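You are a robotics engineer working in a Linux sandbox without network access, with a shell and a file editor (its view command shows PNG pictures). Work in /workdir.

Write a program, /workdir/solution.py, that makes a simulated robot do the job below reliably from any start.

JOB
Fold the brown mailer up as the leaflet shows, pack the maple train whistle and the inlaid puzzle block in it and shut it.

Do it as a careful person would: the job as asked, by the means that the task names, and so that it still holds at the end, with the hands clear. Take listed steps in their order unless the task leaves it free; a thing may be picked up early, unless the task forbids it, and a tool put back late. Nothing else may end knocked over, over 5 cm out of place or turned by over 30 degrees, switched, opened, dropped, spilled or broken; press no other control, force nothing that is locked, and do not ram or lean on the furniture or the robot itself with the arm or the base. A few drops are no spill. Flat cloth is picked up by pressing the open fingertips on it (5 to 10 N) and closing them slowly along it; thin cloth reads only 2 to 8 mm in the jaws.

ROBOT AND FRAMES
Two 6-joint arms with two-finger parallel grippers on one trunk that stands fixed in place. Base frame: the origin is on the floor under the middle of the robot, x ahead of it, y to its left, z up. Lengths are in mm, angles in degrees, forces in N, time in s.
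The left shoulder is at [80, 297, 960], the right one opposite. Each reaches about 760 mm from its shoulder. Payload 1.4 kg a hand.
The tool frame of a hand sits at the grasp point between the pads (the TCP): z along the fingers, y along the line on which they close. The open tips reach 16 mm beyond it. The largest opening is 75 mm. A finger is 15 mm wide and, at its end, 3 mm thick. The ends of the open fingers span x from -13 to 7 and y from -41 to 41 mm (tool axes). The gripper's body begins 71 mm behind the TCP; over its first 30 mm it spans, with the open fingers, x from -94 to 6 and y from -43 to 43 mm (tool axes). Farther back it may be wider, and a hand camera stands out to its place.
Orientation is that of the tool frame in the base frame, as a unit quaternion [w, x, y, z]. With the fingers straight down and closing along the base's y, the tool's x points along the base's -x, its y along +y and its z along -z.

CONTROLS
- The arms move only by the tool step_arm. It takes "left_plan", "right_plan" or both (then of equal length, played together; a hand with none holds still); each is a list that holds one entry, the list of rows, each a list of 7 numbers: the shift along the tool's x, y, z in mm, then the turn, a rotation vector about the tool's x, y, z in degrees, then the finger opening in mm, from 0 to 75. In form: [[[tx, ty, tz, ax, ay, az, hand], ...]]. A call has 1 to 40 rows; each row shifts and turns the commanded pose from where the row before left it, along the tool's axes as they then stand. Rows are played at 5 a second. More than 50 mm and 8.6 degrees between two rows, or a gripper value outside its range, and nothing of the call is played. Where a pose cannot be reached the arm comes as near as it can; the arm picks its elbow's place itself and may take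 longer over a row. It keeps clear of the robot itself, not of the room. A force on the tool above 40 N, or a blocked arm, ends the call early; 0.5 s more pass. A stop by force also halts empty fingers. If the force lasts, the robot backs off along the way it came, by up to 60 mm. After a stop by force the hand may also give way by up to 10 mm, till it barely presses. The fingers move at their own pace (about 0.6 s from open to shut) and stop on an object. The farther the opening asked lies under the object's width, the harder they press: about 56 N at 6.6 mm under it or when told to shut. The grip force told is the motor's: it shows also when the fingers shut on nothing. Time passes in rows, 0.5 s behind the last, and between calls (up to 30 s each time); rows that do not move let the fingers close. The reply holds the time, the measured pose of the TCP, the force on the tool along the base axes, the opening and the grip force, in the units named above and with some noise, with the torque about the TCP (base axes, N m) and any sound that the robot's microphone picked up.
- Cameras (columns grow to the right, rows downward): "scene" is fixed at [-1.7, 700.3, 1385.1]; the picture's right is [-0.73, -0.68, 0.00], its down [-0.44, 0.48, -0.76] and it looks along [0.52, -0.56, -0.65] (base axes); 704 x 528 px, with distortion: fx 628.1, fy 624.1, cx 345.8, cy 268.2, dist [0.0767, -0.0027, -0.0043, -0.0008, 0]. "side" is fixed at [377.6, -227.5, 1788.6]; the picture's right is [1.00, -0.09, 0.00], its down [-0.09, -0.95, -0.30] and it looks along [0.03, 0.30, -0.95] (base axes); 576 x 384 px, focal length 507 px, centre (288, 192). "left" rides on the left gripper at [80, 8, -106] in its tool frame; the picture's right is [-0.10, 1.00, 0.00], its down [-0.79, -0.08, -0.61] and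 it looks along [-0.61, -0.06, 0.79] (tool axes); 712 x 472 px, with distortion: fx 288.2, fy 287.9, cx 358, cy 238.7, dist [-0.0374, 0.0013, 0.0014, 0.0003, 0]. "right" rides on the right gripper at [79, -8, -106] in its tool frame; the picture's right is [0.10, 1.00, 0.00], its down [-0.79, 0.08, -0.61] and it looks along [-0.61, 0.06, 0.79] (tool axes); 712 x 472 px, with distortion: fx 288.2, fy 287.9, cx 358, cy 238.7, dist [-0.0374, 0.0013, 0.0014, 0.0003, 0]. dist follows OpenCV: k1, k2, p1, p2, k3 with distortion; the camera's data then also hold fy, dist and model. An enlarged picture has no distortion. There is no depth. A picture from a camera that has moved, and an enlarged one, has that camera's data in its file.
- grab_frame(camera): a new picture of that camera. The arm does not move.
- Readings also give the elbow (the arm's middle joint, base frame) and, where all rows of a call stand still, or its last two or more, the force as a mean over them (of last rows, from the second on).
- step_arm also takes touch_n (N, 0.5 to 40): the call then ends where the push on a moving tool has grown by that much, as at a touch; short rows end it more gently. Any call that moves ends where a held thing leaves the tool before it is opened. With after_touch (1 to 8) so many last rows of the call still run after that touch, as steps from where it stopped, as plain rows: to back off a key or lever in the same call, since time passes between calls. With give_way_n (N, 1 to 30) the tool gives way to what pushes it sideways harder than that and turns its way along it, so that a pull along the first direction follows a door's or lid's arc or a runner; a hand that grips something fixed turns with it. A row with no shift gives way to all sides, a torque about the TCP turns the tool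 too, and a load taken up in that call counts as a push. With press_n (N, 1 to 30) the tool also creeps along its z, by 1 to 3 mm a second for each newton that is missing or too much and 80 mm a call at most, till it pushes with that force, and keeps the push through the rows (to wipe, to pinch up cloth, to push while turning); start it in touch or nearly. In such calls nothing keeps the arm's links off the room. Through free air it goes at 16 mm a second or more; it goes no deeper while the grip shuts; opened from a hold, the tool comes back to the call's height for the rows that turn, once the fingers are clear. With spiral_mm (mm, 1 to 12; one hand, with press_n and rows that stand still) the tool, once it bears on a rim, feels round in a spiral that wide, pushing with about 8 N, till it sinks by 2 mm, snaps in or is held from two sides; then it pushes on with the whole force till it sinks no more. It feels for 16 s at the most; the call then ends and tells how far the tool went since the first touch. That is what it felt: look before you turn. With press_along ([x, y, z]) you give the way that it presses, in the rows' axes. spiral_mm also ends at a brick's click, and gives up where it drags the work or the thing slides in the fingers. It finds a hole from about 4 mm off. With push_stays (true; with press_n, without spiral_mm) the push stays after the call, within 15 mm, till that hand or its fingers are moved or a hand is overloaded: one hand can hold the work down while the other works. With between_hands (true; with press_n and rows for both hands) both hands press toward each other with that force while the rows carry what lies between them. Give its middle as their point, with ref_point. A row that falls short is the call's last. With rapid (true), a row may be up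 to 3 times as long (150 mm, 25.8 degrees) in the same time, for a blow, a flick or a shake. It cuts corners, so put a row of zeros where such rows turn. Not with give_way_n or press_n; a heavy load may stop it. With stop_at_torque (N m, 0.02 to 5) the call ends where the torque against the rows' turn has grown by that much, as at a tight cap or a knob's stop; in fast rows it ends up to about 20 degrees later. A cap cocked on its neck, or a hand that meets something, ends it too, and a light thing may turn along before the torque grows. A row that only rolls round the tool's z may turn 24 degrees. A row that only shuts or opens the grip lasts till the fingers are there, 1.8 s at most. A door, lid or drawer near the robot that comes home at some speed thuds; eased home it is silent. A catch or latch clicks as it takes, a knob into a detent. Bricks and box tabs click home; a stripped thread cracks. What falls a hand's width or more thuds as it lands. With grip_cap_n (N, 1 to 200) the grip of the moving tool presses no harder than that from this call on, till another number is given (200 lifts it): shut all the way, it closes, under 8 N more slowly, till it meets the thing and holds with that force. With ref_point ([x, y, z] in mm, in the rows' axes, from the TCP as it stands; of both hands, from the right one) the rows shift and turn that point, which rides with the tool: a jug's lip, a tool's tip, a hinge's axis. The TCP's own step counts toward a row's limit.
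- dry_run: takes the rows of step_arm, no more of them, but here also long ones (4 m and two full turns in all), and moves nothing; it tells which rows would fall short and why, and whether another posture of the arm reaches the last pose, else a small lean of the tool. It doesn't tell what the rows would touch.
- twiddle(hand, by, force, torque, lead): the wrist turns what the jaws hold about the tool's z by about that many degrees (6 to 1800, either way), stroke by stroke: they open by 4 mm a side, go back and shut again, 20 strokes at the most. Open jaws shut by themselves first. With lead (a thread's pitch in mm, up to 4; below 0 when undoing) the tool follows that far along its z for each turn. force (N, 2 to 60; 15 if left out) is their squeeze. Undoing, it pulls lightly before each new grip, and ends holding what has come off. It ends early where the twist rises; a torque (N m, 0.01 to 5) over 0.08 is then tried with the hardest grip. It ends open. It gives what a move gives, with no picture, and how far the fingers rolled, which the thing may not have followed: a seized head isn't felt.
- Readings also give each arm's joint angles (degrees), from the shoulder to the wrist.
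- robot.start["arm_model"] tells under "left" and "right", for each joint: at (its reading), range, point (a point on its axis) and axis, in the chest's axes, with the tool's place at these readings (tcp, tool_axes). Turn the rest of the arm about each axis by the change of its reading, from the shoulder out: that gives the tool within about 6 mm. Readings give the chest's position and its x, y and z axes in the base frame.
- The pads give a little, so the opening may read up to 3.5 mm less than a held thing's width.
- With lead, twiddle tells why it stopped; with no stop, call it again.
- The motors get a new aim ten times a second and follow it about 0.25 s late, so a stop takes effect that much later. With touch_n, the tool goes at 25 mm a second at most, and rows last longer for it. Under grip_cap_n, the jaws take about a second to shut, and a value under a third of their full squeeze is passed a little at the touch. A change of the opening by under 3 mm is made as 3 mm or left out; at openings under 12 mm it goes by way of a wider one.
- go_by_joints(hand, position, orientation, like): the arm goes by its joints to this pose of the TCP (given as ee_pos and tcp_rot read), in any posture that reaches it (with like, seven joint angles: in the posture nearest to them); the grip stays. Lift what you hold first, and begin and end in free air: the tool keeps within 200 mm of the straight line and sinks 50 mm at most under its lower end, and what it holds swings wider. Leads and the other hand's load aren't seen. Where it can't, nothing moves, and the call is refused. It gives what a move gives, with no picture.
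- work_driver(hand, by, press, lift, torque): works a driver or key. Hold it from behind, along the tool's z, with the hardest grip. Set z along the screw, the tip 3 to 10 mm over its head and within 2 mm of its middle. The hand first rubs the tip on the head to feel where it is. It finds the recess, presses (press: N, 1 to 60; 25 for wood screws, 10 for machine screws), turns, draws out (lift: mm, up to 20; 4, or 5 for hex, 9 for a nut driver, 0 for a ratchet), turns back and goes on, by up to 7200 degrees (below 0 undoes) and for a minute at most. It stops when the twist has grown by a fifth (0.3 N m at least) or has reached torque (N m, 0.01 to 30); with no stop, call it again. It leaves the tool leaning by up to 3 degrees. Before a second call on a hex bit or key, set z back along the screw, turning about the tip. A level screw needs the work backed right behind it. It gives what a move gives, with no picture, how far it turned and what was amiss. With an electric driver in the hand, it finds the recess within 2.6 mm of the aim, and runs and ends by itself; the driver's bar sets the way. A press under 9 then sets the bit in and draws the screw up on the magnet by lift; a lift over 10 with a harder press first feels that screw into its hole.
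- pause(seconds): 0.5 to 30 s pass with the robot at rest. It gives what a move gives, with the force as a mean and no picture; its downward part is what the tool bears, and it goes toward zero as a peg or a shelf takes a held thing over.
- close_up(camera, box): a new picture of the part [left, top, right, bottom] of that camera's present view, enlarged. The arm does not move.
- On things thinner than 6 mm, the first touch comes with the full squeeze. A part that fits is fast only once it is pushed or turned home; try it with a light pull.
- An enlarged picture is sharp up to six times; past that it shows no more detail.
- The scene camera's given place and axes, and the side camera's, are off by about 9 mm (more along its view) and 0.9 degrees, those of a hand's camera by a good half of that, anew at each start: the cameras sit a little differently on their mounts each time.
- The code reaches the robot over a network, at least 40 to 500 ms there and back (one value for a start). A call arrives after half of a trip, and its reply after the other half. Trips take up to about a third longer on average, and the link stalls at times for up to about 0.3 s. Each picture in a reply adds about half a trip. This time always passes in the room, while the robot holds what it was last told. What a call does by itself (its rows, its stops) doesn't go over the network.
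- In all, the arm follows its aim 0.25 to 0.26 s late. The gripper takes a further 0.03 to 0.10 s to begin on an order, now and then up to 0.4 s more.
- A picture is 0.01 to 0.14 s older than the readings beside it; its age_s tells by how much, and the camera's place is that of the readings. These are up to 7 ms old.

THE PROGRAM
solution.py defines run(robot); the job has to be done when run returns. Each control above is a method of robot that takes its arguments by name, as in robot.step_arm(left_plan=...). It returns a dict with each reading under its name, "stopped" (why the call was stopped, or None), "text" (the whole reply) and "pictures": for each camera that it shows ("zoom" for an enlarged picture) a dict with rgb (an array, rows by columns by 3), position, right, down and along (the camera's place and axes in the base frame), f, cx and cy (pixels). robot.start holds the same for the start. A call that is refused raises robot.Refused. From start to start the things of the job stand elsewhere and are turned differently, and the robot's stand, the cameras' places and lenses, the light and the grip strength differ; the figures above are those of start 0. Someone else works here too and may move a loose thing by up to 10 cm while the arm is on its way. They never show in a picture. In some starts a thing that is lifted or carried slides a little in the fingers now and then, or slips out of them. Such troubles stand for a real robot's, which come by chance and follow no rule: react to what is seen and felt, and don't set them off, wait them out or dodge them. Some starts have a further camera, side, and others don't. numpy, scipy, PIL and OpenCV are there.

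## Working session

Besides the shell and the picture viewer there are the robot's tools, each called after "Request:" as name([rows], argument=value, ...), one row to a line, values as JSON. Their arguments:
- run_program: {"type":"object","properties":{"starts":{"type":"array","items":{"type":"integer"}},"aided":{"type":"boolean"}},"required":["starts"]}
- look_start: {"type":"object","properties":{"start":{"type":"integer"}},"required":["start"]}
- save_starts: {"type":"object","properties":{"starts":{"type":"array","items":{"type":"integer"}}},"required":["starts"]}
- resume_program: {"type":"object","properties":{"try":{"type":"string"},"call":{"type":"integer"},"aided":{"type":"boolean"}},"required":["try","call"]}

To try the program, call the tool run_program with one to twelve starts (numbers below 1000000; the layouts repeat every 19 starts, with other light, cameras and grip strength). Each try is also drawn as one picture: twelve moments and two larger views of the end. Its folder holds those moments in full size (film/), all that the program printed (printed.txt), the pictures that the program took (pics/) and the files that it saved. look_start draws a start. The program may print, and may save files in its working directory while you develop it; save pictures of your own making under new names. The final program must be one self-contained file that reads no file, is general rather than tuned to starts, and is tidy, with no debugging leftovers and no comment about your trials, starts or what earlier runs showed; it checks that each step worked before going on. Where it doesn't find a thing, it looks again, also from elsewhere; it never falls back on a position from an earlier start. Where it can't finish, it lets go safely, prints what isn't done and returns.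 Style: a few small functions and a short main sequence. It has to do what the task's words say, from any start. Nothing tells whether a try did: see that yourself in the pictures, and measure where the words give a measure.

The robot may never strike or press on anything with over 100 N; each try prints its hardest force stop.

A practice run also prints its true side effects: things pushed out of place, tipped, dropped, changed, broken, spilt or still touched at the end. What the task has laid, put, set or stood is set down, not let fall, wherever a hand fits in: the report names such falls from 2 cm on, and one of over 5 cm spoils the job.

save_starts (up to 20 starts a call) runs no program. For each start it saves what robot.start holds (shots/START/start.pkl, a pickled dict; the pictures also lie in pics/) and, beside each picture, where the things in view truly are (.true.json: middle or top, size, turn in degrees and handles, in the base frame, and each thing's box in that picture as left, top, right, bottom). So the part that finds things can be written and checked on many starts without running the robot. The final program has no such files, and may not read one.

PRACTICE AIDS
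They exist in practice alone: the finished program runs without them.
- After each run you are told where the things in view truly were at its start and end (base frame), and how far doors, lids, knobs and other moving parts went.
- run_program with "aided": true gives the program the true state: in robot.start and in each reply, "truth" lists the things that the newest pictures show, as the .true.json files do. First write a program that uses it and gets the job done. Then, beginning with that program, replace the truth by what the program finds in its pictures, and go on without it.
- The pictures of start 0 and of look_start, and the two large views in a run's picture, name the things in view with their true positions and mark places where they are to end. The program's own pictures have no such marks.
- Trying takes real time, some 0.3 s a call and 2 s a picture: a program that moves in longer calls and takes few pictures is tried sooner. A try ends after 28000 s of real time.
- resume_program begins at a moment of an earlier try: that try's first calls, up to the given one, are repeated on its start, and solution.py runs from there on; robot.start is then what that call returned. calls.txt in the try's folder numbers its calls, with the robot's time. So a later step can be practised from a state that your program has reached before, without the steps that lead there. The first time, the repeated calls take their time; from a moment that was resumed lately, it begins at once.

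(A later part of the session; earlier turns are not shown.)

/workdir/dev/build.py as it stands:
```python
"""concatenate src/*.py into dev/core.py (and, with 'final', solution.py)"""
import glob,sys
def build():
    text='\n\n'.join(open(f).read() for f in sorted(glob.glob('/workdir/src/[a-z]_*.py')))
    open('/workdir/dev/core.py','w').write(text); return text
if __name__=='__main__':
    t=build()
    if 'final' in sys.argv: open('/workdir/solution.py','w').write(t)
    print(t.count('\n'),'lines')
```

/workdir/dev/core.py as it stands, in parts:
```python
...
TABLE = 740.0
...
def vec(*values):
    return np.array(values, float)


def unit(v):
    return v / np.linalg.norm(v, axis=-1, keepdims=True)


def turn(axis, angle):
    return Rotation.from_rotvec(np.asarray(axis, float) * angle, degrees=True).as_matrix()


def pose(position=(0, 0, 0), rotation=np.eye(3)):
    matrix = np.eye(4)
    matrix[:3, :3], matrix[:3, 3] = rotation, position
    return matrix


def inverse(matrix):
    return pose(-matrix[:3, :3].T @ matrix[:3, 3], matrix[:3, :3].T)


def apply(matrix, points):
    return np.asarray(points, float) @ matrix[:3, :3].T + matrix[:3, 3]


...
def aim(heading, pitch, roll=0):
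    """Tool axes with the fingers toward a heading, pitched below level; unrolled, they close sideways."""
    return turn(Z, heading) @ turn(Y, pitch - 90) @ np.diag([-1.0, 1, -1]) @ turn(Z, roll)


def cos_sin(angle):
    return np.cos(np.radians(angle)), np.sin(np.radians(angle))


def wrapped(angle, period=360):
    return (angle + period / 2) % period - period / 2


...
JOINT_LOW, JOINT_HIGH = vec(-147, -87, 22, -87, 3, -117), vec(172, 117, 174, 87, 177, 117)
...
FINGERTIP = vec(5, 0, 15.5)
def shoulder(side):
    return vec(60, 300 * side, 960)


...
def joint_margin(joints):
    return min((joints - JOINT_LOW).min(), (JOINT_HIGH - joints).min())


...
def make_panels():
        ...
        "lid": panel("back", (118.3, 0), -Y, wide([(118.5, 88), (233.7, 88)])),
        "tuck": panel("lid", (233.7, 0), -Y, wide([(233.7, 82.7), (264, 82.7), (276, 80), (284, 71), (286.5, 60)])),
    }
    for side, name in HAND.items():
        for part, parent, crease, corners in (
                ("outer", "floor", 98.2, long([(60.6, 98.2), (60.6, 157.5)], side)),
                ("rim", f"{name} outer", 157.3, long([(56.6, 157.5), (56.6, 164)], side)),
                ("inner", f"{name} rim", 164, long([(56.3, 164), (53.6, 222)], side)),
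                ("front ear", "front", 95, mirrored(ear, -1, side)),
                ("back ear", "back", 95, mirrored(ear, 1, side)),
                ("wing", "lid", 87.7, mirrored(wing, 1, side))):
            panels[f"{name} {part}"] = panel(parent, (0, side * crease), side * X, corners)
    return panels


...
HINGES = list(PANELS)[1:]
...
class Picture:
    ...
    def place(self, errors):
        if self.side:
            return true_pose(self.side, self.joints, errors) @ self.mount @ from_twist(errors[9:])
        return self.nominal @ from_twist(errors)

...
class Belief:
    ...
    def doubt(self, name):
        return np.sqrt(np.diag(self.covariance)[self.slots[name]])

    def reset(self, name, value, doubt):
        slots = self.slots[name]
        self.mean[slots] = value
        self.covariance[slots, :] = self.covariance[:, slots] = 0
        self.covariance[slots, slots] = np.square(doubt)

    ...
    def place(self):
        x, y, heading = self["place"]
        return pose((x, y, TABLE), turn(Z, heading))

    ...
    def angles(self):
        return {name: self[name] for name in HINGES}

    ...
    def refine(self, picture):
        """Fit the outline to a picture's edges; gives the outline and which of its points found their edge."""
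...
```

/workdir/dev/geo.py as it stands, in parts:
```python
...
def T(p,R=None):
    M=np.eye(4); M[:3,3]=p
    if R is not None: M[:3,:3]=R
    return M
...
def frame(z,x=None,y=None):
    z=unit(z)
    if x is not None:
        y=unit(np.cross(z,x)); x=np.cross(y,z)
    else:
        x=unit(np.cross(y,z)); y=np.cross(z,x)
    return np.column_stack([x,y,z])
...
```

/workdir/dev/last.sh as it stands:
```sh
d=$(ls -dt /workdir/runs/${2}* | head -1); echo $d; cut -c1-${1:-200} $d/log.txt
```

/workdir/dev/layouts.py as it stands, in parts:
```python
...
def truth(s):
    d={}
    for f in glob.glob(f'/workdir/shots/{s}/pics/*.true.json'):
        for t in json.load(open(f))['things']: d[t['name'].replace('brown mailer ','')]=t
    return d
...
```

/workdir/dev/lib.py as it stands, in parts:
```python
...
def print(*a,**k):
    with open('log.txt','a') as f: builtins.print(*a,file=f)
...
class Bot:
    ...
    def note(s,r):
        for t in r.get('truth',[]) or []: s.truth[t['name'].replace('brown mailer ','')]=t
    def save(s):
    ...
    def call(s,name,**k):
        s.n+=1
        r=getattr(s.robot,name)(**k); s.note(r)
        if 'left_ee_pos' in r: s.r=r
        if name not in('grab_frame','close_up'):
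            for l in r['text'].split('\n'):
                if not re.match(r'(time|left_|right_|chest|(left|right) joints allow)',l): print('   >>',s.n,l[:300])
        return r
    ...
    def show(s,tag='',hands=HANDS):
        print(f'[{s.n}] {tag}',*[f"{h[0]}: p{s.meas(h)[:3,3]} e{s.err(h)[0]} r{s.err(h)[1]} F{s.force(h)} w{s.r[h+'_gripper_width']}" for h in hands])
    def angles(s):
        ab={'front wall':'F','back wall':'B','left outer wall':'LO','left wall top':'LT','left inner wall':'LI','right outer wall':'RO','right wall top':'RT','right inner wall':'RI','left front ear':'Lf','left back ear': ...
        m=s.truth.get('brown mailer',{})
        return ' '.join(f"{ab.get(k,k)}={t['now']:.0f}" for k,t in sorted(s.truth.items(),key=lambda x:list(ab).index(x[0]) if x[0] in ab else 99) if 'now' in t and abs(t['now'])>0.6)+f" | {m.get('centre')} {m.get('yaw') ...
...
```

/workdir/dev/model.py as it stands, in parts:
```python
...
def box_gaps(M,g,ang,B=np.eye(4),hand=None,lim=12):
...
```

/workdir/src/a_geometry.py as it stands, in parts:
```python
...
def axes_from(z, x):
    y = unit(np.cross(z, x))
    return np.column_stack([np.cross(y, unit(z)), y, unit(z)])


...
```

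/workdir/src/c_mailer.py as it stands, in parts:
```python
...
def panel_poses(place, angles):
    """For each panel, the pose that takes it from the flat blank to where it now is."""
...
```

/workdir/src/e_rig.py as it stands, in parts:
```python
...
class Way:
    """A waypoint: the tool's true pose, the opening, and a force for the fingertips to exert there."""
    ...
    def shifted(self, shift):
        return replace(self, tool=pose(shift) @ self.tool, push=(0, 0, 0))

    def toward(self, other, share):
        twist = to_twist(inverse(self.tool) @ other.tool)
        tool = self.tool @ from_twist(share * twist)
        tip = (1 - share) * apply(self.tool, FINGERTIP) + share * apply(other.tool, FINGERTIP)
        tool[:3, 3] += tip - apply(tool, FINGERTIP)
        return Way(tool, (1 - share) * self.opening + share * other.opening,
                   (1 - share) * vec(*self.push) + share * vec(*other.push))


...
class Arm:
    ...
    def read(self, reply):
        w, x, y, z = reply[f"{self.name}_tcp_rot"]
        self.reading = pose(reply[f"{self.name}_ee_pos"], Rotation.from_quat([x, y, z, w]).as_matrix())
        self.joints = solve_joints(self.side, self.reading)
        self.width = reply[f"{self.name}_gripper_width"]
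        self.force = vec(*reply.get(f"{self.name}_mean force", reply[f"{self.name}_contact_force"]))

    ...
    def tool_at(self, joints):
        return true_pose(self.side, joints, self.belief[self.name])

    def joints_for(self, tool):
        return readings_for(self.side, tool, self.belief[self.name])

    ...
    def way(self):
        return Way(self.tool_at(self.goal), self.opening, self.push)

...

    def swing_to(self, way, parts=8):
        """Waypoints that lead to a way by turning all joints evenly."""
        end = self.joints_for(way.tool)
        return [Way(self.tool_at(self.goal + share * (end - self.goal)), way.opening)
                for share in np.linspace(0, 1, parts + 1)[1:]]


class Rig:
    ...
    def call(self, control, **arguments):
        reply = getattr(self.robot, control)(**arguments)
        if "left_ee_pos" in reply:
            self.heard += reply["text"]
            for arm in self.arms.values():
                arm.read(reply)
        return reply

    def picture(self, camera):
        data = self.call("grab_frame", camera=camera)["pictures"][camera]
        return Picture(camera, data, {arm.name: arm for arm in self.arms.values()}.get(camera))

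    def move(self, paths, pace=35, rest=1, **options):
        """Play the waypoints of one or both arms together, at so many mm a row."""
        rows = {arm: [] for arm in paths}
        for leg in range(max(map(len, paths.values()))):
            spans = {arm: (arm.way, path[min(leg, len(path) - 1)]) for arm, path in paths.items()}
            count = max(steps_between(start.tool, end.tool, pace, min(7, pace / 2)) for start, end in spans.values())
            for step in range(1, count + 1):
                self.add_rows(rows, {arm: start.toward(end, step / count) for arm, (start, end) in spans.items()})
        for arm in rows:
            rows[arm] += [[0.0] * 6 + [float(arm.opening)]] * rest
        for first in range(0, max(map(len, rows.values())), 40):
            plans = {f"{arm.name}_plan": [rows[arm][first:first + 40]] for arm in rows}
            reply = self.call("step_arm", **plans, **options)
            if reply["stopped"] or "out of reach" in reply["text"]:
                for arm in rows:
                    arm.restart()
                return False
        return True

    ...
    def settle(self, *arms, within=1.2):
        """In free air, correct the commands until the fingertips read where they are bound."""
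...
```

```bash
cd /workdir; cat > src/f_moves.py <<'EOF'
# ---------------------------------------------------------------- getting about and looking

PARKED = vec(-45, -15, 110, 70, 90, 0)
HAND_CAMERA, GAZE = vec(80, 0, -106), unit(vec(-0.25, 0, 1))


def touch(point, rotation, opening=0, finger=0, push=(0, 0, 0)):
    """The waypoint that has a fingertip (finger 1 or -1 along the tool's y) or the spot between them at a point."""
    tip = FINGERTIP + finger * (opening / 2 + 1) * Y
    return Way(pose(vec(*point) - rotation @ tip, rotation), opening, tuple(push))


def viewpoint(target, distance, rotation):
    return Way(pose(target - rotation @ (HAND_CAMERA + distance * GAZE), rotation), 75)


def reachable(arm, way):
    """Whether the joints can take a waypoint with the gripper clear of the robot's platform."""
    body = apply(way.tool, [(8, 0, 16), (100, 0, -120), (-44, 0, -190)] +
                 [(x, y, -80) for x in (-94, 6) for y in (-64, 64)])
    return joint_margin(arm.joints_for(way.tool)) > 2 and ((body[:, 0] > 170) | (body[:, 2] > 885)).all()


def raised(way, height):
    return way.shifted(Z * max(0, TABLE + height - apply(way.tool, FINGERTIP)[2]))


def travel(rig, arm, way, height):
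    """Take a hand up to a height, across and down to a waypoint."""
    above = raised(way, height)
    rig.move({arm: [raised(arm.way, height), *arm.swing_to(above, raised(arm.way, height)), way]}, pace=45, rest=2)


def park(rig, arm, height):
    travel(rig, arm, Way(arm.tool_at(PARKED), arm.opening), height)


def calibrate(rig, arm):
    """Learn an arm's errors from pictures of the flat blank, taken in varied postures."""
    target = apply(rig.belief.place, (20, 50 * arm.side, 0))
    bearing = np.degrees(np.arctan2(*(target - shoulder(arm.side))[1::-1]))
    for swerve, pitch, roll, distance in ((0, 85, 0, 300), (-40, 70, -75, 240), (50, 60, -50, 230),
                                          (0, 60, 0, 220), (-50, 60, 50, 230), (40, 70, 75, 240)):
        ways = [viewpoint(target, distance + farther, aim(bearing + swerve * share, pitch, roll))
                for share in (1, 0.6, 0.3, 0) for farther in (0, 40, 80)]
        ways = [way for way in ways if reachable(arm, way)]
        if ways:
            travel(rig, arm, ways[0], 110)
            rig.look(arm.name)
EOF
python3 - <<'EOF'
import re
p='/workdir/src/e_rig.py'; s=open(p).read()
s=s.replace('''    def swing_to(self, way, parts=8):
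        """Waypoints that lead to a way by turning all joints evenly."""
        end = self.joints_for(way.tool)
        return [Way(self.tool_at(self.goal + share * (end - self.goal)), way.opening)
                for share in np.linspace(0, 1, parts + 1)[1:]]
''','''    def swing_to(self, way, start):
        """Waypoints that lead from one way to another by turning all joints evenly."""
        first, last = (np.clip(self.joints_for(end.tool), JOINT_LOW, JOINT_HIGH) for end in (start, way))
        count = 1 + int(abs(last - first).max() / 15)
        return [Way(self.tool_at(joints), way.opening) for joints in np.linspace(first, last, count + 1)[1:]]
''')
s=s.replace('''    def move(self, paths''','''    def look(self, camera):
        return self.belief.refine(self.picture(camera))

    def move(self, paths''')
s=s.replace('''    def toward(self''','''    def within(self, frame):
        """This waypoint, given in a frame, in the base frame."""
        return Way(frame @ self.tool, self.opening, frame[:3, :3] @ vec(*self.push))

    def toward(self''')
open(p,'w').write(s)
EOF
cat > dev/harness.py <<'EOF'
"""dev harness round the core: logging, truth, marks for resume"""
import sys,os,re,pickle,copy,builtins,glob,time
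sys.path.insert(0,'/workdir/dev')
import core
from core import *
import model, geo
np.set_printoptions(precision=1,suppress=True,linewidth=190)
def log(*a):
    with open('log.txt','a') as f: builtins.print(*a,file=f)
def say(*a): log(*a); builtins.print(*a)
TRUE={'front wall':'front','back wall':'back','lid':'lid','tuck flap':'tuck'}
SHORT={'front':'F','back':'B','lid':'lid','tuck':'tuck'}
for s,k in (('left','L'),('right','R')):
    for a,b_,c in (('outer wall','outer','O'),('wall top','rim','T'),('inner wall','inner','I'),('front ear','front ear','f'),('back ear','back ear','b'),('lid wing','wing','W')):
        TRUE[f'{s} {a}']=f'{s} {b_}'; SHORT[f'{s} {b_}']=k+c
class Dev(Rig):
    def __init__(s,robot):
        super().__init__(robot); s.n=0; s.truth={}; s.marks={}; s.note(robot.start); s.t=0; s.keep=[]
    def note(s,r):
        for t in r.get('truth',[]) or []: s.truth[t['name'].replace('brown mailer ','')]=t
    def call(s,control,**k):
        s.n+=1
        try: r=super().call(control,**k)
        except s.robot.Refused as e:
            log('REFUSED',s.n,e); s.n-=1; raise
        s.note(r); s.t=r.get('time',s.t)
        if control not in('grab_frame','close_up'):
            for l in r['text'].split('\n'):
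                if l.strip() and not re.match(r'(time|left_|right_|chest|(left|right) joints allow)',l): log('   >>',s.n,l[:260])
        return r
    def picture(s,camera):
        p=super().picture(camera)
        os.makedirs('obs',exist_ok=True)
        data={k:v for k,v in p.data.items() if k!='rgb'}
        pickle.dump(dict(n=s.n,camera=camera,data=data,reading={a.side:a.reading for a in s.arms.values()},width={a.side:a.width for a in s.arms.values()},belief=copy.deepcopy(s.belief),truth=copy.deepcopy(s.truth)),open(f'obs/{s.n:03d}.pkl','wb'))
        return p
    def true_angles(s): return {TRUE[k]:t['now'] for k,t in s.truth.items() if k in TRUE}
    def true_place(s):
        m=s.truth['brown mailer']; return vec(*m['centre'][:2],wrapped(m['yaw']+90,180))
    def state(s):
        if 'brown mailer' not in s.truth: return ''
        a=s.true_angles(); m=s.truth['brown mailer']
        return ' '.join(f'{SHORT[k]}={a[k]:.0f}' for k in HINGES if abs(a.get(k,0))>0.6)+f" | {s.true_place()} z{m['centre'][2]:.0f} t{m.get('tilt')}"
    def tip(s,arm,finger=0): return apply(inverse(s.belief.place)@arm.tool,FINGERTIP+finger*(arm.width/2+1)*Y)
    def st(s,tag,*arms,finger=0):
        log(f'[{s.n}] {tag}',*[f'{a.name[0]}{s.tip(a,finger)} F{(s.belief.place[:3,:3].T@a.force).round().astype(int)} w{a.width:.0f}' for a in arms],s.state())
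    def mark(s,name):
        s.marks[name]=pickle.dumps({k:v for k,v in s.__dict__.items() if k not in('robot','marks')})
        pickle.dump(s.marks,open('marks.pkl','wb')); say('MARK',name,s.n,f't={s.t:.0f}',s.state())
    def sync(s,doubt=0.05):
        "take the angles and the place's change from the truth"
        for k,v in s.true_angles().items(): s.belief.reset(k,v,doubt)
        s.belief.mean[s.belief.slots['place']]=s.true_place()+s.gauge
    def set_gauge(s): s.gauge=s.belief['place']-s.true_place(); log('gauge',s.gauge)
    def gaps(s,arm,way=None,lim=8):
        M=arm.tool if way is None else way.tool
        return model.box_gaps(M,arm.width if way is None else way.opening,{SHORT[k]:v for k,v in s.belief.angles.items()},s.belief.place,arm.name,lim)
def resume(robot,run,name):
    marks=pickle.load(open(glob.glob(f'/workdir/runs/{run}*')[0]+'/marks.pkl','rb'))
    s=Dev.__new__(Dev); s.__dict__.update(pickle.loads(marks[name])); s.robot=robot; s.marks={name:marks[name]}
    for a in s.arms.values():
        before=a.reading; a.read(robot.start) if 'left_ee_pos' in robot.start else None
        if abs(before-a.reading).max()>1: say('RESUME MISMATCH',a.name,before[:3,3],a.reading[:3,3])
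    return s
def begin(robot):
    rig=Dev(robot); rig.belief.reset('place',rig.true_place(),(1,1,.3))
    for arm in rig.arms.values(): park(rig,arm,200)
    for arm in (rig.left,rig.right):
        calibrate(rig,arm); park(rig,arm,150); log(arm.name,rig.belief[arm.name],rig.belief.doubt(arm.name))
    rig.set_gauge()
    if 'side' in robot.start['pictures']: rig.picture('side')
    return rig
EOF
cd dev; python3 build.py; cat > ../solution.py <<'EOF'
import sys; sys.path.insert(0,'/workdir/dev')
from harness import *
def run(robot):
    rig=begin(robot); rig.mark('cal'); L,R=rig.left,rig.right; P=rig.belief.place
    H=lambda z,f=0:touch((35,-50,z),aim(70,55),60,push=(0,0,-f)).within(P)
    S=lambda x,z,push=(0,0,0):touch((x,45,z),aim(-90,65)@turn(X,0),0,push=push).within(P)
    travel(rig,R,H(18),100); travel(rig,L,S(-130,15),100); rig.settle(L,R); rig.st('hover',L,R)
    rig.move({R:[H(3),H(3,12)],L:[S(-130,0),S(-130,0,(0,0,-3))]},pace=8,rest=2); rig.st('down',L,R)
    rig.move({L:[S(-121,0,(6,0,-2))]},pace=5); rig.st('in',L)
    arc=lambda a,r:(-59-r*cos_sin(a)[0],1.5+r*cos_sin(a)[1])
    for a in (10,25,40,55):
        c,s=cos_sin(a); x,z=arc(a,59); rig.move({L:[S(x-2,z,(5*c+2*s,0,-5*s+2*c))]},pace=5); rig.st(a,L)
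    rig.move({L:[S(-135,50)]},rest=2); rig.st('out',L)
    if rig.true_angles()['front']<10: return
    rig.move({L:[S(-135,6),S(-108,6)]},pace=10); rig.st('low',L)
    for a in (30,50,70,90,110,130,150,160):
        rig.move({L:[S(*arc(a,45))]},pace=6); rig.st(a,L)
    rig.mark('over')
    for t in (30,30,60,120,None):
        rig.move({L:[S(*arc(a,45)) for a in (130,100,70,40)]},rest=2,pace=10); rig.st('out',L)
        if t is None: break
        rig.move({L:[S(*arc(a,45)) for a in (70,100,130,160)]},rest=2,pace=10); rig.st('in',L)
        for i in range(t//30): rig.call('pause',seconds=30)
        rig.st(f'held {t}',L)
    for i in range(3): rig.call('pause',seconds=20); rig.st('free',L)
EOF
```

```text
642 lines
```

Request:
run_program(starts=[9], aided=true)

```text
start 9: the program ran to its end; ended at 94 s after 40 calls; force stops 0; side effects: toy mailer is still touched; toy mailer back is still touched; picture: runs/020_start9/film.png
truly, at the start (base frame, mm): brown mailer middle [409.0, 166.0, 741.0], turned -82.0 degrees; maple train whistle middle [441.0, -247.0, 752.0], turned -82.0 degrees; brown mailer inside top [413.0, 167.0, 743.0], turned -82.0 degrees; inlaid puzzle block middle [528.0, -239.0, 752.0], turned -89.0 degrees; brown mailer front wall middle [322.0, 154.0, 741.0], turned to 0.0 degrees (shut 90.0, open 0.0); brown mailer right front ear middle [340.0, 34.0, 741.0], turned to -0.0 degrees (shut 90.0, open 0.0); brown mailer left front ear middle [305.0, 274.0, 741.0], turned to -0.0 degrees (shut 90.0, open 0.0); brown mailer right outer wall middle [427.0, 40.0, 741.0], turned to -0.0 degrees (shut 90.0, open 0.0); brown mailer right wall top middle [432.0, 7.0, 741.0], turned to 0.0 degrees (shut 90.0, open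 0.0); brown mailer left outer wall middle [390.0, 293.0, 741.0], turned to -0.0 degrees (shut 90.0, open 0.0); brown mailer back wall middle [497.0, 179.0, 741.0], turned to -0.0 degrees (shut 90.0, open 0.0); brown mailer right inner wall middle [437.0, -25.0, 741.0], turned to 0.0 degrees (shut 90.0, open 0.0); brown mailer left wall top middle [386.0, 326.0, 741.0], turned to 0.0 degrees (shut 90.0, open 0.0); brown mailer right back ear middle [513.0, 59.0, 741.0], turned to 0.0 degrees (shut 90.0, open 0.0); brown mailer left inner wall middle [381.0, 357.0, 741.0], turned to 0.0 degrees (shut 90.0, open 0.0); brown mailer left back ear middle [478.0, 299.0, 741.0], turned to 0.0 degrees (shut 90.0, open 0.0)
truly, at the end (base frame, mm): brown mailer middle [416.0, 169.0, 741.0], turned -84.0 degrees; maple train whistle middle [441.0, -247.0, 752.0], turned -82.0 degrees; brown mailer inside top [420.0, 169.0, 743.0], turned -84.0 degrees; inlaid puzzle block middle [528.0, -239.0, 752.0], turned -89.0 degrees; brown mailer back wall middle [504.0, 179.0, 741.0], turned to 0.0 degrees (shut 90.0, open 0.0); brown mailer right outer wall middle [430.0, 42.0, 742.0], turned to 0.1 degrees (shut 90.0, open 0.0); brown mailer right back ear middle [516.0, 58.0, 742.0], turned to 0.1 degrees (shut 90.0, open 0.0); brown mailer front wall middle [328.0, 159.0, 742.0], turned to 0.3 degrees (shut 90.0, open 0.0); brown mailer right wall top middle [433.0, 9.0, 742.0], turned to -0.0 degrees (shut 90.0, open 0.0); brown mailer left front ear middle [316.0, 280.0, 742.0], turned to 0.0 degrees (shut 90.0, open 0.0); brown mailer right front ear middle [342.0, 39.0, 742.0], turned to 0.0 degrees (shut 90.0, open 0.0); brown mailer right inner wall middle [437.0, -23.0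, 742.0], turned to -0.0 degrees (shut 90.0, open 0.0); brown mailer lid middle [590.0, 188.0, 742.0], turned to 0.0 degrees (shut 90.0, open 0.0); brown mailer right lid wing middle [603.0, 80.0, 742.0], turned to 0.0 degrees (shut 90.0, open 0.0); brown mailer left outer wall middle [402.0, 296.0, 742.0], turned to 0.0 degrees (shut 90.0, open 0.0); brown mailer left back ear middle [489.0, 299.0, 742.0], turned to 0.2 degrees (shut 90.0, open 0.0)
truly, parts that move: brown mailer front wall turns from 90 (shut) to 0 (open) degrees: 0 at the start, 0 to 0.3 on the way, 0.3 at the end; brown mailer right front ear turns from 90 (shut) to 0 (open) degrees: -0 at the start, -0 to -0 on the way, 0 at the end; brown mailer left front ear turns from 90 (shut) to 0 (open) degrees: -0 at the start, -0 to -0 on the way, 0 at the end; brown mailer right outer wall turns from 90 (shut) to 0 (open) degrees: -0 at the start, -0 to 0.1 on the way, 0.1 at the end; brown mailer right wall top turns from 90 (shut) to 0 (open) degrees: 0 at the start, 0 to 0 on the way, -0 at the end; brown mailer left outer wall turns from 90 (shut) to 0 (open) degrees: -0 at the start, -0 to -0 on the way, 0 at the end; brown mailer back wall turns from 90 (shut) to 0 (open) degrees: -0 at the start, -0 to -0 on the way, 0 at the end; brown mailer right inner wall turns from 90 (shut) to 0 (open) degrees: 0 at the start, 0 to 0 on the way, -0 at the end
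MARK cal 27 t=67  | [409. 166.   8.] z741 t0
```

```bash
cd /workdir; sh dev/last.sh
```

```text
/workdir/runs/020_start9
left [ 0.2 -0.8  0.3  1.5  0.2 -2.1  7.  -0.  -0.  -1.7 -5.3 -5.7 -0.4 -0.1  0.1] [0.3 0.3 0.4 0.4 0.1 0.4 1.9 2.  2.3 1.  1.  1.  0.1 0.2 0.3]
right [ -0.5  -0.3  -0.7  -3.7  -0.5   2.6 -23.5  -6.4   1.2   0.1   1.5  -5.    0.5  -0.2  -0.1] [0.3 0.5 0.6 0.6 0.1 0.5 2.9 2.5 4.  1.  1.5 1.2 0.1 0.3 0.3]
gauge [0.1 0.1 0.2]
MARK cal 27 t=67  | [409. 166.   8.] z741 t0
[33] hover l[-130.8   45.3   14.6] F[ 0  1 -1] w0 r[ 34.8 -49.3  17.3] F[0 1 0] w60  | [409. 166.   8.] z741 t0
[34] down l[-125.8   43.6    2.8] F[0 0 4] w0 r[ 31.4 -51.    3.9] F[-4 -3 14] w60  | [409. 166.   8.] z742 t0
[35] in l[-112.2   47.     3.2] F[-6  1  2] w0  | [414. 168.   7.] z741 t0
[36] 10 l[-73.   33.2  29.6] F[ 0  0 -1] w0  | [416. 169.   6.] z741 t0
[37] 25 l[-69.   35.9  42.4] F[ 0  0 -2] w0  | [416. 169.   6.] z741 t0
[38] 40 l[-65.3  38.2  53.7] F[ 0  0 -1] w0  | [416. 169.   6.] z741 t0
[39] 55 l[-61.3  42.9  61. ] F[-2  0  0] w0  | [416. 169.   6.] z741 t0
[40] out l[-126.2   44.4   53.8] F[ 2  0 -1] w0  | [416. 169.   6.] z741 t0
```

```bash
cd /workdir; cat > solution.py <<'EOF'
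import sys; sys.path.insert(0,'/workdir/dev')
from harness import *
def run(robot):
    rig=resume(robot,'020','cal'); L,R=rig.left,rig.right; P=rig.belief.place
    def A(lean,z,op,f=0,cmd=None):
        rot=turn(Y,lean)@aim(-90,90); fin=np.sign(rot[0,1])
        w=touch((-49,40,z),rot,op,fin,(0,0,-f)).within(P)
        return w if cmd is None else replace(w,opening=cmd)
    log(L.joints_for(A(-2,3,75).tool),L.joints_for(A(40,3,65).tool))
    travel(rig,L,A(-2,15,75),100); rig.settle(L); rig.st('hover',L,finger=1)
    rig.move({L:[A(-2,3,75),A(-2,3,75,7)]},pace=6,rest=2); rig.st('down',L,finger=1); log(rig.tip(L,-1))
    rig.move({L:[A(-2,3,68,7,0)]},rest=5,grip_cap_n=5); rig.st('shut',L,finger=1); log(rig.tip(L,-1))
    for a in (5,15,25,35,45):
        rig.move({L:[A(a,3,68-a/15,7,0)]},pace=8); rig.st(a,L,finger=1)
    rig.move({L:[A(45,3,75,5),A(45,15,75)]},rest=2); rig.st('open',L,finger=1)
    rig.move({L:[A(20,70,75)]},rest=2); rig.st('up',L,finger=1)
    if rig.true_angles()['front']<10: return
    rig.sync(); P=rig.belief.place
    H=lambda z,f=0:touch((35,-50,z),aim(70,55),40,push=(0,0,-f)).within(P)
    S=lambda x,z,push=(0,0,0):touch((x,35,z),aim(-90,65)@turn(X,0),0,push=push).within(P)
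    arc=lambda a,r:(-59-r*cos_sin(a)[0],1.5+r*cos_sin(a)[1])
    travel(rig,R,H(18),100); travel(rig,L,S(-135,8),80); rig.settle(L,R); rig.st('hover',L,R)
    rig.move({R:[H(4),H(4,12)]},pace=8,rest=2); rig.st('down',L,R)
    rig.move({L:[S(-108,6)]},pace=10); rig.st('low',L)
    for a in (30,50,70,90,110,130,150,160):
        rig.move({L:[S(*arc(a,45))]},pace=6); rig.st(a,L)
    rig.mark('over')
    for t in (30,30,60,120,None):
        rig.move({L:[S(*arc(a,45)) for a in (130,100,70,40)]},rest=2,pace=10); rig.st('out',L)
        if t is None: break
        rig.move({L:[S(*arc(a,45)) for a in (70,100,130,160)]},rest=2,pace=10); rig.st('in',L)
        for i in range(t//30): rig.call('pause',seconds=30)
        rig.st(f'held {t}',L)
    for i in range(3): rig.call('pause',seconds=20); rig.st('free',L)
EOF
```

```text
(no output)
```

Request:
resume_program(try="020_start9", call=27, aided=true)

```text
start 9: the program ran to its end; ended at 91 s after 14 calls; force stops 0; side effects: none; picture: runs/021_start9/film.png
truly, at the start (base frame, mm): brown mailer middle [409.0, 166.0, 741.0], turned -82.0 degrees; maple train whistle middle [441.0, -247.0, 752.0], turned -82.0 degrees; brown mailer inside top [413.0, 167.0, 743.0], turned -82.0 degrees; inlaid puzzle block middle [528.0, -239.0, 752.0], turned -89.0 degrees; brown mailer front wall middle [322.0, 154.0, 741.0], turned to 0.0 degrees (shut 90.0, open 0.0); brown mailer right front ear middle [340.0, 34.0, 741.0], turned to -0.0 degrees (shut 90.0, open 0.0); brown mailer left front ear middle [305.0, 274.0, 741.0], turned to -0.0 degrees (shut 90.0, open 0.0); brown mailer right outer wall middle [427.0, 40.0, 741.0], turned to -0.0 degrees (shut 90.0, open 0.0); brown mailer right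 wall top middle [432.0, 7.0, 741.0], turned to 0.0 degrees (shut 90.0, open 0.0); brown mailer left outer wall middle [390.0, 293.0, 741.0], turned to -0.0 degrees (shut 90.0, open 0.0); brown mailer back wall middle [497.0, 179.0, 741.0], turned to -0.0 degrees (shut 90.0, open 0.0); brown mailer right inner wall middle [437.0, -25.0, 741.0], turned to 0.0 degrees (shut 90.0, open 0.0); brown mailer left wall top middle [386.0, 326.0, 741.0], turned to 0.0 degrees (shut 90.0, open 0.0); brown mailer right back ear middle [513.0, 59.0, 741.0], turned to 0.0 degrees (shut 90.0, open 0.0); brown mailer left inner wall middle [381.0, 357.0, 741.0], turned to 0.0 degrees (shut 90.0, open 0.0); brown mailer left back ear middle [478.0, 299.0, 741.0], turned to 0.0 degrees (shut 90.0, open 0.0)
truly, at the end (base frame, mm): brown mailer middle [408.0, 166.0, 742.0], turned -82.0 degrees; maple train whistle middle [441.0, -247.0, 752.0], turned -82.0 degrees; brown mailer inside top [412.0, 167.0, 743.0], turned -82.0 degrees; inlaid puzzle block middle [528.0, -239.0, 752.0], turned -89.0 degrees; brown mailer front wall middle [321.0, 153.0, 742.0], turned to 0.2 degrees (shut 90.0, open 0.0); brown mailer left front ear middle [304.0, 273.0, 742.0], turned to 0.0 degrees (shut 90.0, open 0.0); brown mailer left outer wall middle [389.0, 293.0, 742.0], turned to 0.1 degrees (shut 90.0, open 0.0); brown mailer left wall top middle [384.0, 326.0, 742.0], turned to -0.0 degrees (shut 90.0, open 0.0); brown mailer right front ear middle [340.0, 34.0, 742.0], turned to 0.0 degrees (shut 90.0, open 0.0); brown mailer back wall middle [496.0, 179.0, 742.0], turned to -0.0 degrees (shut 90.0, open 0.0); brown mailer left inner wall middle [380.0, 357.0, 742.0], turned to -0.0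 degrees (shut 90.0, open 0.0); brown mailer right outer wall middle [427.0, 40.0, 742.0], turned to 0.1 degrees (shut 90.0, open 0.0); brown mailer left back ear middle [477.0, 299.0, 742.0], turned to 0.0 degrees (shut 90.0, open 0.0); brown mailer right wall top middle [432.0, 7.0, 742.0], turned to -0.0 degrees (shut 90.0, open 0.0); brown mailer right back ear middle [512.0, 60.0, 742.0], turned to 0.0 degrees (shut 90.0, open 0.0); brown mailer right inner wall middle [437.0, -25.0, 742.0], turned to -0.0 degrees (shut 90.0, open 0.0)
truly, parts that move: brown mailer front wall turns from 90 (shut) to 0 (open) degrees: 0 at the start, 0 to 7.5 on the way, 0.2 at the end; brown mailer right front ear turns from 90 (shut) to 0 (open) degrees: -0 at the start, -0 to -0 on the way, 0 at the end; brown mailer left front ear turns from 90 (shut) to 0 (open) degrees: -0 at the start, -0 to -0 on the way, 0 at the end; brown mailer right outer wall turns from 90 (shut) to 0 (open) degrees: -0 at the start, -0 to 0.1 on the way, 0.1 at the end; brown mailer right wall top turns from 90 (shut) to 0 (open) degrees: 0 at the start, 0 to 0 on the way, -0 at the end; brown mailer left outer wall turns from 90 (shut) to 0 (open) degrees: -0 at the start, -0 to 0.2 on the way, 0.1 at the end; brown mailer back wall turns from 90 (shut) to 0 (open) degrees: -0 at the start, -0.1 to -0 on the way, -0 at the end; brown mailer right inner wall turns from 90 (shut) to 0 (open) degrees: 0 at the start, 0 to 0 on the way, -0 at the end
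```

```bash
cd /workdir; sh dev/last.sh
```

```text
/workdir/runs/021_start9
[ 31.8  27.  129.   21.2  91.1 -47.9] [ 19.4  57.7  79.5  78.2  72.3 -66. ]
[32] hover l[-50.6  41.6  13.7] F[1 1 0] w75  | [409. 166.   8.] z741 t0
[33] down l[-49.3  38.5   4.4] F[0 1 7] w75  | [409. 166.   8.] z741 t0
[-126.    38.5    2.1]
[34] shut l[-59.1  39.4   4.5] F[-2 -1  7] w56 F=1 | [412. 166.   8.] z742 t0
[-117.2   39.1    3.5]
[35] 5 l[-58.8  39.8   4.6] F[-3  0  6] w56 F=8 | [412. 166.   8.] z741 t0
[36] 15 l[-62.8  39.    5.4] F[-3  1  4] w43  | [409. 166.   8.] z742 t0
[37] 25 l[-66.9  35.    6.4] F[1 0 1] w15  | [406. 165.   9.] z742 t0
[38] 35 l[-64.4  33.7   7.3] F[-3  1  0] w0  | [406. 165.   9.] z742 t0
[39] 45 l[-58.4  33.9   7.3] F[-3  2  1] w0  | [406. 165.   9.] z742 t0
[40] open l[-50.6  37.4  18.6] F[ 0  0 -1] w75  | [408. 166.   8.] z742 t0
[41] up l[-48.7  40.6  74.1] F[ 3 -1  0] w75  | [408. 166.   8.] z742 t0
```

```bash
cd /workdir; cat > solution.py <<'EOF'
import sys; sys.path.insert(0,'/workdir/dev')
from harness import *
def crease(b,name):
    p=PANELS[name]; return panel_poses(b.place,b.angles)[p.parent]@pose(p.hinge*(1,1,0),axes_from(Z,np.cross(p.axis,Z)))
def pry(rig,arm,name,y,width,f,cap,tilt,op0=75,D=10,top=45):
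    log('---',name,f,cap,tilt,D)
    rig.sync(); C=crease(rig.belief,name); y=y*np.sum(PANELS[name].axis)
    def A(lean,z,op,f=0,cmd=None,h=None):
        rot=turn(Y,lean)@aim(h or hd,90); fin=np.sign(rot[0,1])
        w=touch((D,y,z),rot,op,fin,(0,0,-f)).within(C)
        return w if cmd is None else replace(w,opening=cmd)
    hd=max((90,-90),key=lambda h:min(joint_margin(arm.joints_for(A(l,3,75,h=h).tool)) for l in (0,top)))
    fin=np.sign(aim(hd,90)[0,1])
    def st(t): log(t,*[apply(inverse(C)@arm.tool,FINGERTIP+k*fin*(arm.width/2)*Y) for k in (1,-1)],arm.width,(C[:3,:3].T@arm.force).round(),rig.state())
    travel(rig,arm,A(tilt,15,op0),80); rig.settle(arm)
    rig.move({arm:[A(tilt,3,op0),A(tilt,3,op0,f)]},pace=6,rest=2); st('down')
    w=width+D
    rig.move({arm:[A(tilt,3,w,f,0)]},rest=5,grip_cap_n=cap); st('shut')
    for a in (5,15,30,top):
        rig.move({arm:[A(a,3,arm.width,f*.6,0)]},pace=8); st(a)
    rig.move({arm:[A(top,3,75,3),A(top,15,75)]},rest=2)
    rig.move({arm:[A(20,70,75)]},rest=2); st('up')
def run(robot):
    rig=resume(robot,'020','cal'); L,R=rig.left,rig.right
    pry(rig,L,'front',40,59.3,12,2,-3.5)
    pry(rig,L,'left inner',0,58,12,3,-2.5)
    pry(rig,L,'left wing',190,50,8,1.5,-3.5,D=15)
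    pry(rig,L,'right inner',0,58,15,4,-4.5)
EOF
```

```text
(no output)
```

Request:
resume_program(try="020_start9", call=27, aided=true)

```text
start 9: the program ran to its end; ended at 157 s after 46 calls; force stops 2, the hardest at 40 N; side effects: none; picture: runs/022_start9/film.png
truly, at the start (base frame, mm): brown mailer middle [409.0, 166.0, 741.0], turned -82.0 degrees; maple train whistle middle [441.0, -247.0, 752.0], turned -82.0 degrees; brown mailer inside top [413.0, 167.0, 743.0], turned -82.0 degrees; inlaid puzzle block middle [528.0, -239.0, 752.0], turned -89.0 degrees; brown mailer front wall middle [322.0, 154.0, 741.0], turned to 0.0 degrees (shut 90.0, open 0.0); brown mailer right front ear middle [340.0, 34.0, 741.0], turned to -0.0 degrees (shut 90.0, open 0.0); brown mailer left front ear middle [305.0, 274.0, 741.0], turned to -0.0 degrees (shut 90.0, open 0.0); brown mailer right outer wall middle [427.0, 40.0, 741.0], turned to -0.0 degrees (shut 90.0, open 0.0); brown mailer right wall top middle [432.0, 7.0, 741.0], turned to 0.0 degrees (shut 90.0, open 0.0); brown mailer left outer wall middle [390.0, 293.0, 741.0], turned to -0.0 degrees (shut 90.0, open 0.0); brown mailer back wall middle [497.0, 179.0, 741.0], turned to -0.0 degrees (shut 90.0, open 0.0); brown mailer right inner wall middle [437.0, -25.0, 741.0], turned to 0.0 degrees (shut 90.0, open 0.0); brown mailer left wall top middle [386.0, 326.0, 741.0], turned to 0.0 degrees (shut 90.0, open 0.0); brown mailer right back ear middle [513.0, 59.0, 741.0], turned to 0.0 degrees (shut 90.0, open 0.0); brown mailer left inner wall middle [381.0, 357.0, 741.0], turned to 0.0 degrees (shut 90.0, open 0.0); brown mailer left back ear middle [478.0, 299.0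, 741.0], turned to 0.0 degrees (shut 90.0, open 0.0)
truly, at the end (base frame, mm): brown mailer middle [414.0, 199.0, 742.0], turned -82.0 degrees; maple train whistle middle [441.0, -247.0, 752.0], turned -82.0 degrees; brown mailer inside top [418.0, 199.0, 743.0], turned -82.0 degrees; inlaid puzzle block middle [528.0, -239.0, 752.0], turned -89.0 degrees; brown mailer right inner wall middle [440.0, 7.0, 742.0], turned to 0.1 degrees (shut 90.0, open 0.0); brown mailer right wall top middle [435.0, 39.0, 742.0], turned to 0.3 degrees (shut 90.0, open 0.0); brown mailer right outer wall middle [431.0, 72.0, 742.0], turned to -0.0 degrees (shut 90.0, open 0.0); brown mailer right back ear middle [517.0, 90.0, 742.0], turned to 0.0 degrees (shut 90.0, open 0.0); brown mailer right front ear middle [344.0, 67.0, 742.0], turned to 0.0 degrees (shut 90.0, open 0.0); brown mailer right lid wing middle [604.0, 114.0, 742.0], turned to 0.3 degrees (shut 90.0, open 0.0); brown mailer back wall middle [502.0, 211.0, 742.0], turned to 0.0 degrees (shut 90.0, open 0.0); brown mailer front wall middle [327.0, 187.0, 742.0], turned to 0.1 degrees (shut 90.0, open 0.0); brown mailer lid middle [588.0, 222.0, 742.0], turned to -0.0 degrees (shut 90.0, open 0.0); order tray middle [486.0, -243.0, 746.0], turned -85.0 degrees; brown mailer tuck flap middle [670.0, 233.0, 742.0], turned to 0.2 degrees (shut 90.0, open 0.0); brown mailer left outer wall middle [397.0, 326.0, 741.0], turned to 0.0 degrees (shut 90.0, open 0.0)
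truly, parts that move: brown mailer front wall turns from 90 (shut) to 0 (open) degrees: 0 at the start, 0 to 0.1 on the way, 0.1 at the end; brown mailer right front ear turns from 90 (shut) to 0 (open) degrees: -0 at the start, -0 to -0 on the way, 0 at the end; brown mailer left front ear turns from 90 (shut) to 0 (open) degrees: -0 at the start, -0 to -0 on the way, 0 at the end; brown mailer right outer wall turns from 90 (shut) to 0 (open) degrees: -0 at the start, -0.1 to -0 on the way, -0 at the end; brown mailer right wall top turns from 90 (shut) to 0 (open) degrees: 0 at the start, 0 to 0.3 on the way, 0.3 at the end; brown mailer left outer wall turns from 90 (shut) to 0 (open) degrees: -0 at the start, -0 to 0.1 on the way, 0 at the end; brown mailer back wall turns from 90 (shut) to 0 (open) degrees: -0 at the start, -0.1 to -0 on the way, 0 at the end; brown mailer right inner wall turns from 90 (shut) to 0 (open) degrees: 0 at the start, 0 to 0.1 on the way, 0.1 at the end
```

```bash
cd /workdir; sh dev/last.sh
```

```text
/workdir/runs/022_start9
--- front 12 2 -3.5 10
down [ 9.  40.1  5.7] [-65.5  40.4   1.3] 74.7 [ 2.  1. 15.]  | [409. 166.   8.] z741 t0
shut [ 2.6 40.8  4. ] [-63.4  41.    1.3] 66.1 [-1.  0. 14.]  | [408. 166.   8.] z741 t0
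5 [ 0.2 40.7  4.9] [-50.3  41.    9.5] 50.7 [-0. -1.  2.]  | [407. 166.   9.] z742 t0
15 [-5.8 41.7  5.7] [-21.1  41.8   9.7] 15.8 [-1.  0.  3.]  | [403. 166.   9.] z742 t0
30 [-6.2 43.2  5.8] [-6.2 43.2  5.8] 0.0 [-4. -1.  4.]  | [403. 166.   9.] z742 t0
45 [ 4.5 42.8  5.9] [ 4.5 42.8  5.9] 0.0 [-3.  1.  6.]  | [408. 166.   9.] z742 t0
up [12.4 39.7 76.2] [-58.3  39.8 101.1] 75.0 [ 2. -0. -0.]  | [409. 166.   9.] z742 t0
--- left inner 12 3 -2.5 10
down [ 7.2 -1.5  3.2] [-67.5  -1.4   0.6] 74.8 [ 1. -0. 13.]  | [409. 166.   9.] z742 t0
shut [ 7.8 -1.4  3. ] [-64.2  -1.1   0.7] 72.1 [-2. -1. 13.]  | [409. 167.   9.] z741 t0
5 [ 5.4 -1.2  4.7] [-52.7  -1.3   8.6] 58.3 [-1. -1.  2.]  | [409. 169.   9.] z742 t0
15 [-3.  -0.7  4.7] [-26.1  -0.8  10.6] 23.8 [-0. -1.  6.]  | [407. 175.   8.] z742 t0
30 [-4.7 -1.3  4.6] [-4.7 -1.3  4.6] 0.0 [-1.  1.  3.]  | [406. 178.   8.] z742 t0
45 [ 0.  -2.6  4.2] [ 0.  -2.6  4.2] 0.0 [-4. -1.  5.]  | [406. 175.   8.] z741 t0
up [ 9.6 -1.3 70.7] [-60.5  -1.2  96. ] 74.5 [ 1.  3. -0.]  | [407. 173.   9.] z742 t0
--- left wing 8 1.5 -3.5 15
   >> 52 stops so far: 1, the hardest at 40 N
   >> 52 stopped in row 11 (left hand): the force on the tool passed its limit at 40 N (the readings are from after the stop); the commanded pose is now the measured one
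   >> 53 stops so far: 2, the hardest at 40 N
   >> 53 stopped in row 4 (left hand): the force on the tool passed its limit at 40 N (the readings are from after the stop); the commanded pose is now the measured one
down [ 10.  128.6   4.2] [-64.4 125.8   1.6] 74.5 [1. 7. 1.]  | [412. 175.   7.] z742 t0
   >> 54 stops so far: 2, the hardest at 40 N
shut [  5.  128.9   3. ] [-57.9 128.5   0.4] 63.0 [-0.  2. 15.]  | [411. 177.   8.] z742 t0
   >> 55 stops so far: 2, the hardest at 40 N
5 [ -3.9 132.8   3.7] [-26.1 133.2   5.2] 22.3 [ 0. -5. 11.]  | [413. 183.   8.] z742 t0
   >> 56 stops so far: 2, the hardest at 40 N
15 [ -8.3 128.5   3.6] [ -8.3 128.5   3.6] 0.0 [1. 3. 9.]  | [412. 187.   9.] z742 t0
   >> 57 stops so far: 2, the hardest at 40 N
30 [-12.5 117.1   3.5] [-12.5 117.1   3.5] 0.0 [3. 7. 8.]  | [403. 189.   9.] z742 t0
   >> 58 stops so far: 2, the hardest at 40 N
45 [-21.1 112.4   2.6] [-21.1 112.4   2.6] 0.0 [ 2.  2. 11.] LW=1 | [399. 194.   9.] z742 t0
   >> 59 stops so far: 2, the hardest at 40 N
   >> 60 stops so far: 2, the hardest at 40 N
up [  5.3 142.5  25.8] [-65.2 143.6  51.3] 75.0 [-1. -2. -2.] Lb=1 LW=1 | [411. 196.   7.] z742 t0
--- right inner 15 4 -4.5 10
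   >> 61 stops so far: 2, the hardest at 40 N
   >> 62 stops so far: 2, the hardest at 40 N
   >> 63 stops so far: 2, the hardest at 40 N
   >> 64 stops so far: 2, the hardest at 40 N
   >> 65 stops so far: 2, the hardest at 40 N
   >> 66 stops so far: 2, the hardest at 40 N
down [9.4 1.6 5.6] [-65.2   1.6   0.2] 74.8 [-1. -2. 16.] Lb=1 LW=1 | [411. 196.   7.] z742 t0
   >> 67 stops so far: 2, the hardest at 40 N
shut [2.3 1.3 3.2] [-63.7   1.1   0.6] 66.1 [-0.  2. 13.] Lb=1 LW=1 | [411. 196.   7.] z742 t0
   >> 68 stops so far: 2, the hardest at 40 N
5 [-0.8  0.6  4.8] [-34.2   0.6   6.8] 33.4 [-3. -1.  7.] Lb=1 LW=1 | [412. 193.   8.] z742 t0
   >> 69 stops so far: 2, the hardest at 40 N
15 [-2.2  0.1  5. ] [-12.5   0.    7.7] 10.7 [-1.  1.  5.] Lb=1 LW=1 | [412. 191.   8.] z742 t0
   >> 70 stops so far: 2, the hardest at 40 N
30 [ 0.2 -1.4  5. ] [ 0.2 -1.4  5. ] 0.0 [-4. -1.  4.] Lb=1 LW=1 | [413. 191.   8.] z742 t0
   >> 71 stops so far: 2, the hardest at 40 N
45 [ 6.  -1.9  3.5] [ 6.  -1.9  3.5] 0.0 [-3.  1.  8.] Lb=1 LW=1 | [414. 197.   8.] z742 t0
   >> 72 stops so far: 2, the hardest at 40 N
   >> 73 stops so far: 2, the hardest at 40 N
up [12.  -7.8 73.7] [-58.6  -8.1  99. ] 75.0 [2. 3. 0.] Lb=1 LW=1 | [414. 199.   8.] z742 t0
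```

```bash
cd /workdir; for r in 012_start11 014_start15; do echo == $r; cat runs/$r/solution.py | cut -c1-230; cut -c1-170 runs/$r/printed.txt | head -40; done
```

```text
== 012_start11
import sys; sys.path.insert(0,'/workdir/dev')
from lib import *
def run(robot):
    b=Bot(robot); init_cams(b); B=boxframe(b)
    Ro=ori(0,78,90); 
    if Ro[1,0]<0: Ro=ori(0,78,-90)
    off=A([2,0,16]); Y=40
    P=lambda x,z,Ro=Ro: B@tip([x,Y,z],Ro,off)
    def st(tag): print(b.n,tag,tf(inv(B)@b.meas('left'),off),b.force('left'),b.angles())
    b.move(left=(P(-130,120),0))
    Rr=ori(90,55,0)
    b.move(right=[(B@tip([30,-80,150],Rr),40),B@tip([30,-50,20],Rr)],hold=2)
    b.move(right=B@tip([30,-50,-25],Rr),hold=2,step=8); b.show('hold')
    b.move(left=[P(-130,15)],hold=1)
    b.move(left=P(-130,-6),hold=2); st('down')
    b.move(left=P(-95,-4),hold=2,step=5); st('in')
    b.pic('left')
    for x,z in ((-95,10),(-93,22),(-85,30),(-70,35),(-56,40)):
        b.move(left=P(x,z),hold=2,step=3); st('up')
    b.pic('left')
    def arc(a): return P(-56-40*cs(a)[0],40*cs(a)[1])
    b.move(left=[arc(a) for a in (110,130,150,170)],hold=2,step=8); st('arc')
    for t in (0,10,30,60,120):
        b.move(left=P(-18,-12),hold=2,step=8); st('press')
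        if t==0: b.pic('left'); b.pic('right')
        for k in range(0,t,30): b.call('pause',seconds=min(30,t-k))
        b.move(left=[arc(150),arc(120),arc(90),P(-100,45)],hold=4,step=8); st(f'out {t}')
        if t<120: b.move(left=[arc(90),arc(120),arc(150)],step=8)
    b.call('pause',seconds=30); st('later')
    b.pic('left'); b.pic('right')
[3] hold l: p[227.8 102.9 875.5] e[ 0.4  0.2 -0.2] r[0.1 0.2 0.1] F[ 0.6 -0.4 -0.1] w0.0 r: p[388.7  -1.1 760.9] e[ 8.9  8.3 31.6] r[ 2.6 -1.4  0.2] F[-4.9 -6.3 16.4] w40
5 down [-128.5   38.3   44.4] [-0.3  0.3  2.2]  | [361.0, 57.0, 741.0] -96.0 t0
6 in [-94.5  42.2  43.6] [-1.8  1.2  0.6]  | [361.0, 57.0, 741.0] -96.0 t0
8 up [-95.9  44.7  51.7] [-0.1  0.2 -1.7]  | [361.0, 57.0, 741.0] -96.0 t0
9 up [-94.9  44.6  64.5] [-0.4 -0.3 -1.9]  | [361.0, 58.0, 741.0] -96.0 t0
10 up [-86.3  43.5  72.9] [-0.6  0.4 -1.3]  | [361.0, 58.0, 741.0] -96.0 t0
11 up [-69.5  42.9  81.6] [-1.9  1.9  0. ]  | [361.0, 58.0, 741.0] -96.0 t0
12 up [-55.6  41.9  86.8] [-2.1  1.6  0.2]  | [361.0, 58.0, 741.0] -96.0 t0
14 arc [-18.   43.5  55.3] [-2.   1.2  1.2]  | [361.0, 58.0, 741.0] -96.0 t0
15 press [-16.2  41.5  53.5] [-5.6  4.8 14. ]  | [361.0, 58.0, 741.0] -96.0 t0
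18 out 0 [-98.5  39.8  88.4] [ 1.4 -1.4 -0.6]  | [362.0, 58.0, 741.0] -96.0 t0
20 press [-17.2  40.4  52.8] [-6.   4.1 12.5]  | [362.0, 59.0, 741.0] -96.0 t0
22 out 10 [-97.8  39.1  90. ] [ 1.3 -1.6 -0.6]  | [363.0, 59.0, 741.0] -96.0 t0
24 press [-15.9  39.2  52.8] [-5.3  3.8 12.9]  | [363.0, 59.0, 741.0] -96.0 t0
26 out 30 [-97.6  40.4  88.8] [ 1.5 -1.3 -0.5]  | [364.0, 60.0, 741.0] -96.0 t0
28 press [-16.3  40.   52.4] [-5.   4.  11.3]  | [364.0, 60.0, 741.0] -96.0 t0
31 out 60 [-98.   40.7  89.2] [ 1.3 -1.2 -0.3]  | [366.0, 60.0, 741.0] -96.0 t0
33 press [-16.1  39.2  51.7] [-5.3  3.6 11.3]  | [366.0, 60.0, 741.0] -96.0 t0
38 out 120 [-98.8  39.7  88.8] [ 1.4 -1.8 -0.9]  | [368.0, 61.0, 741.0] -96.0 t0
39 later [-99.5  40.3  88.6] [ 1.1 -1.2 -0.5]  | [369.0, 62.0, 741.0] -96.0 t0
== 014_start15cat: runs/014_start15/solution.py: No such file or directory
cut: runs/014_start15/printed.txt: No such file or directory
```

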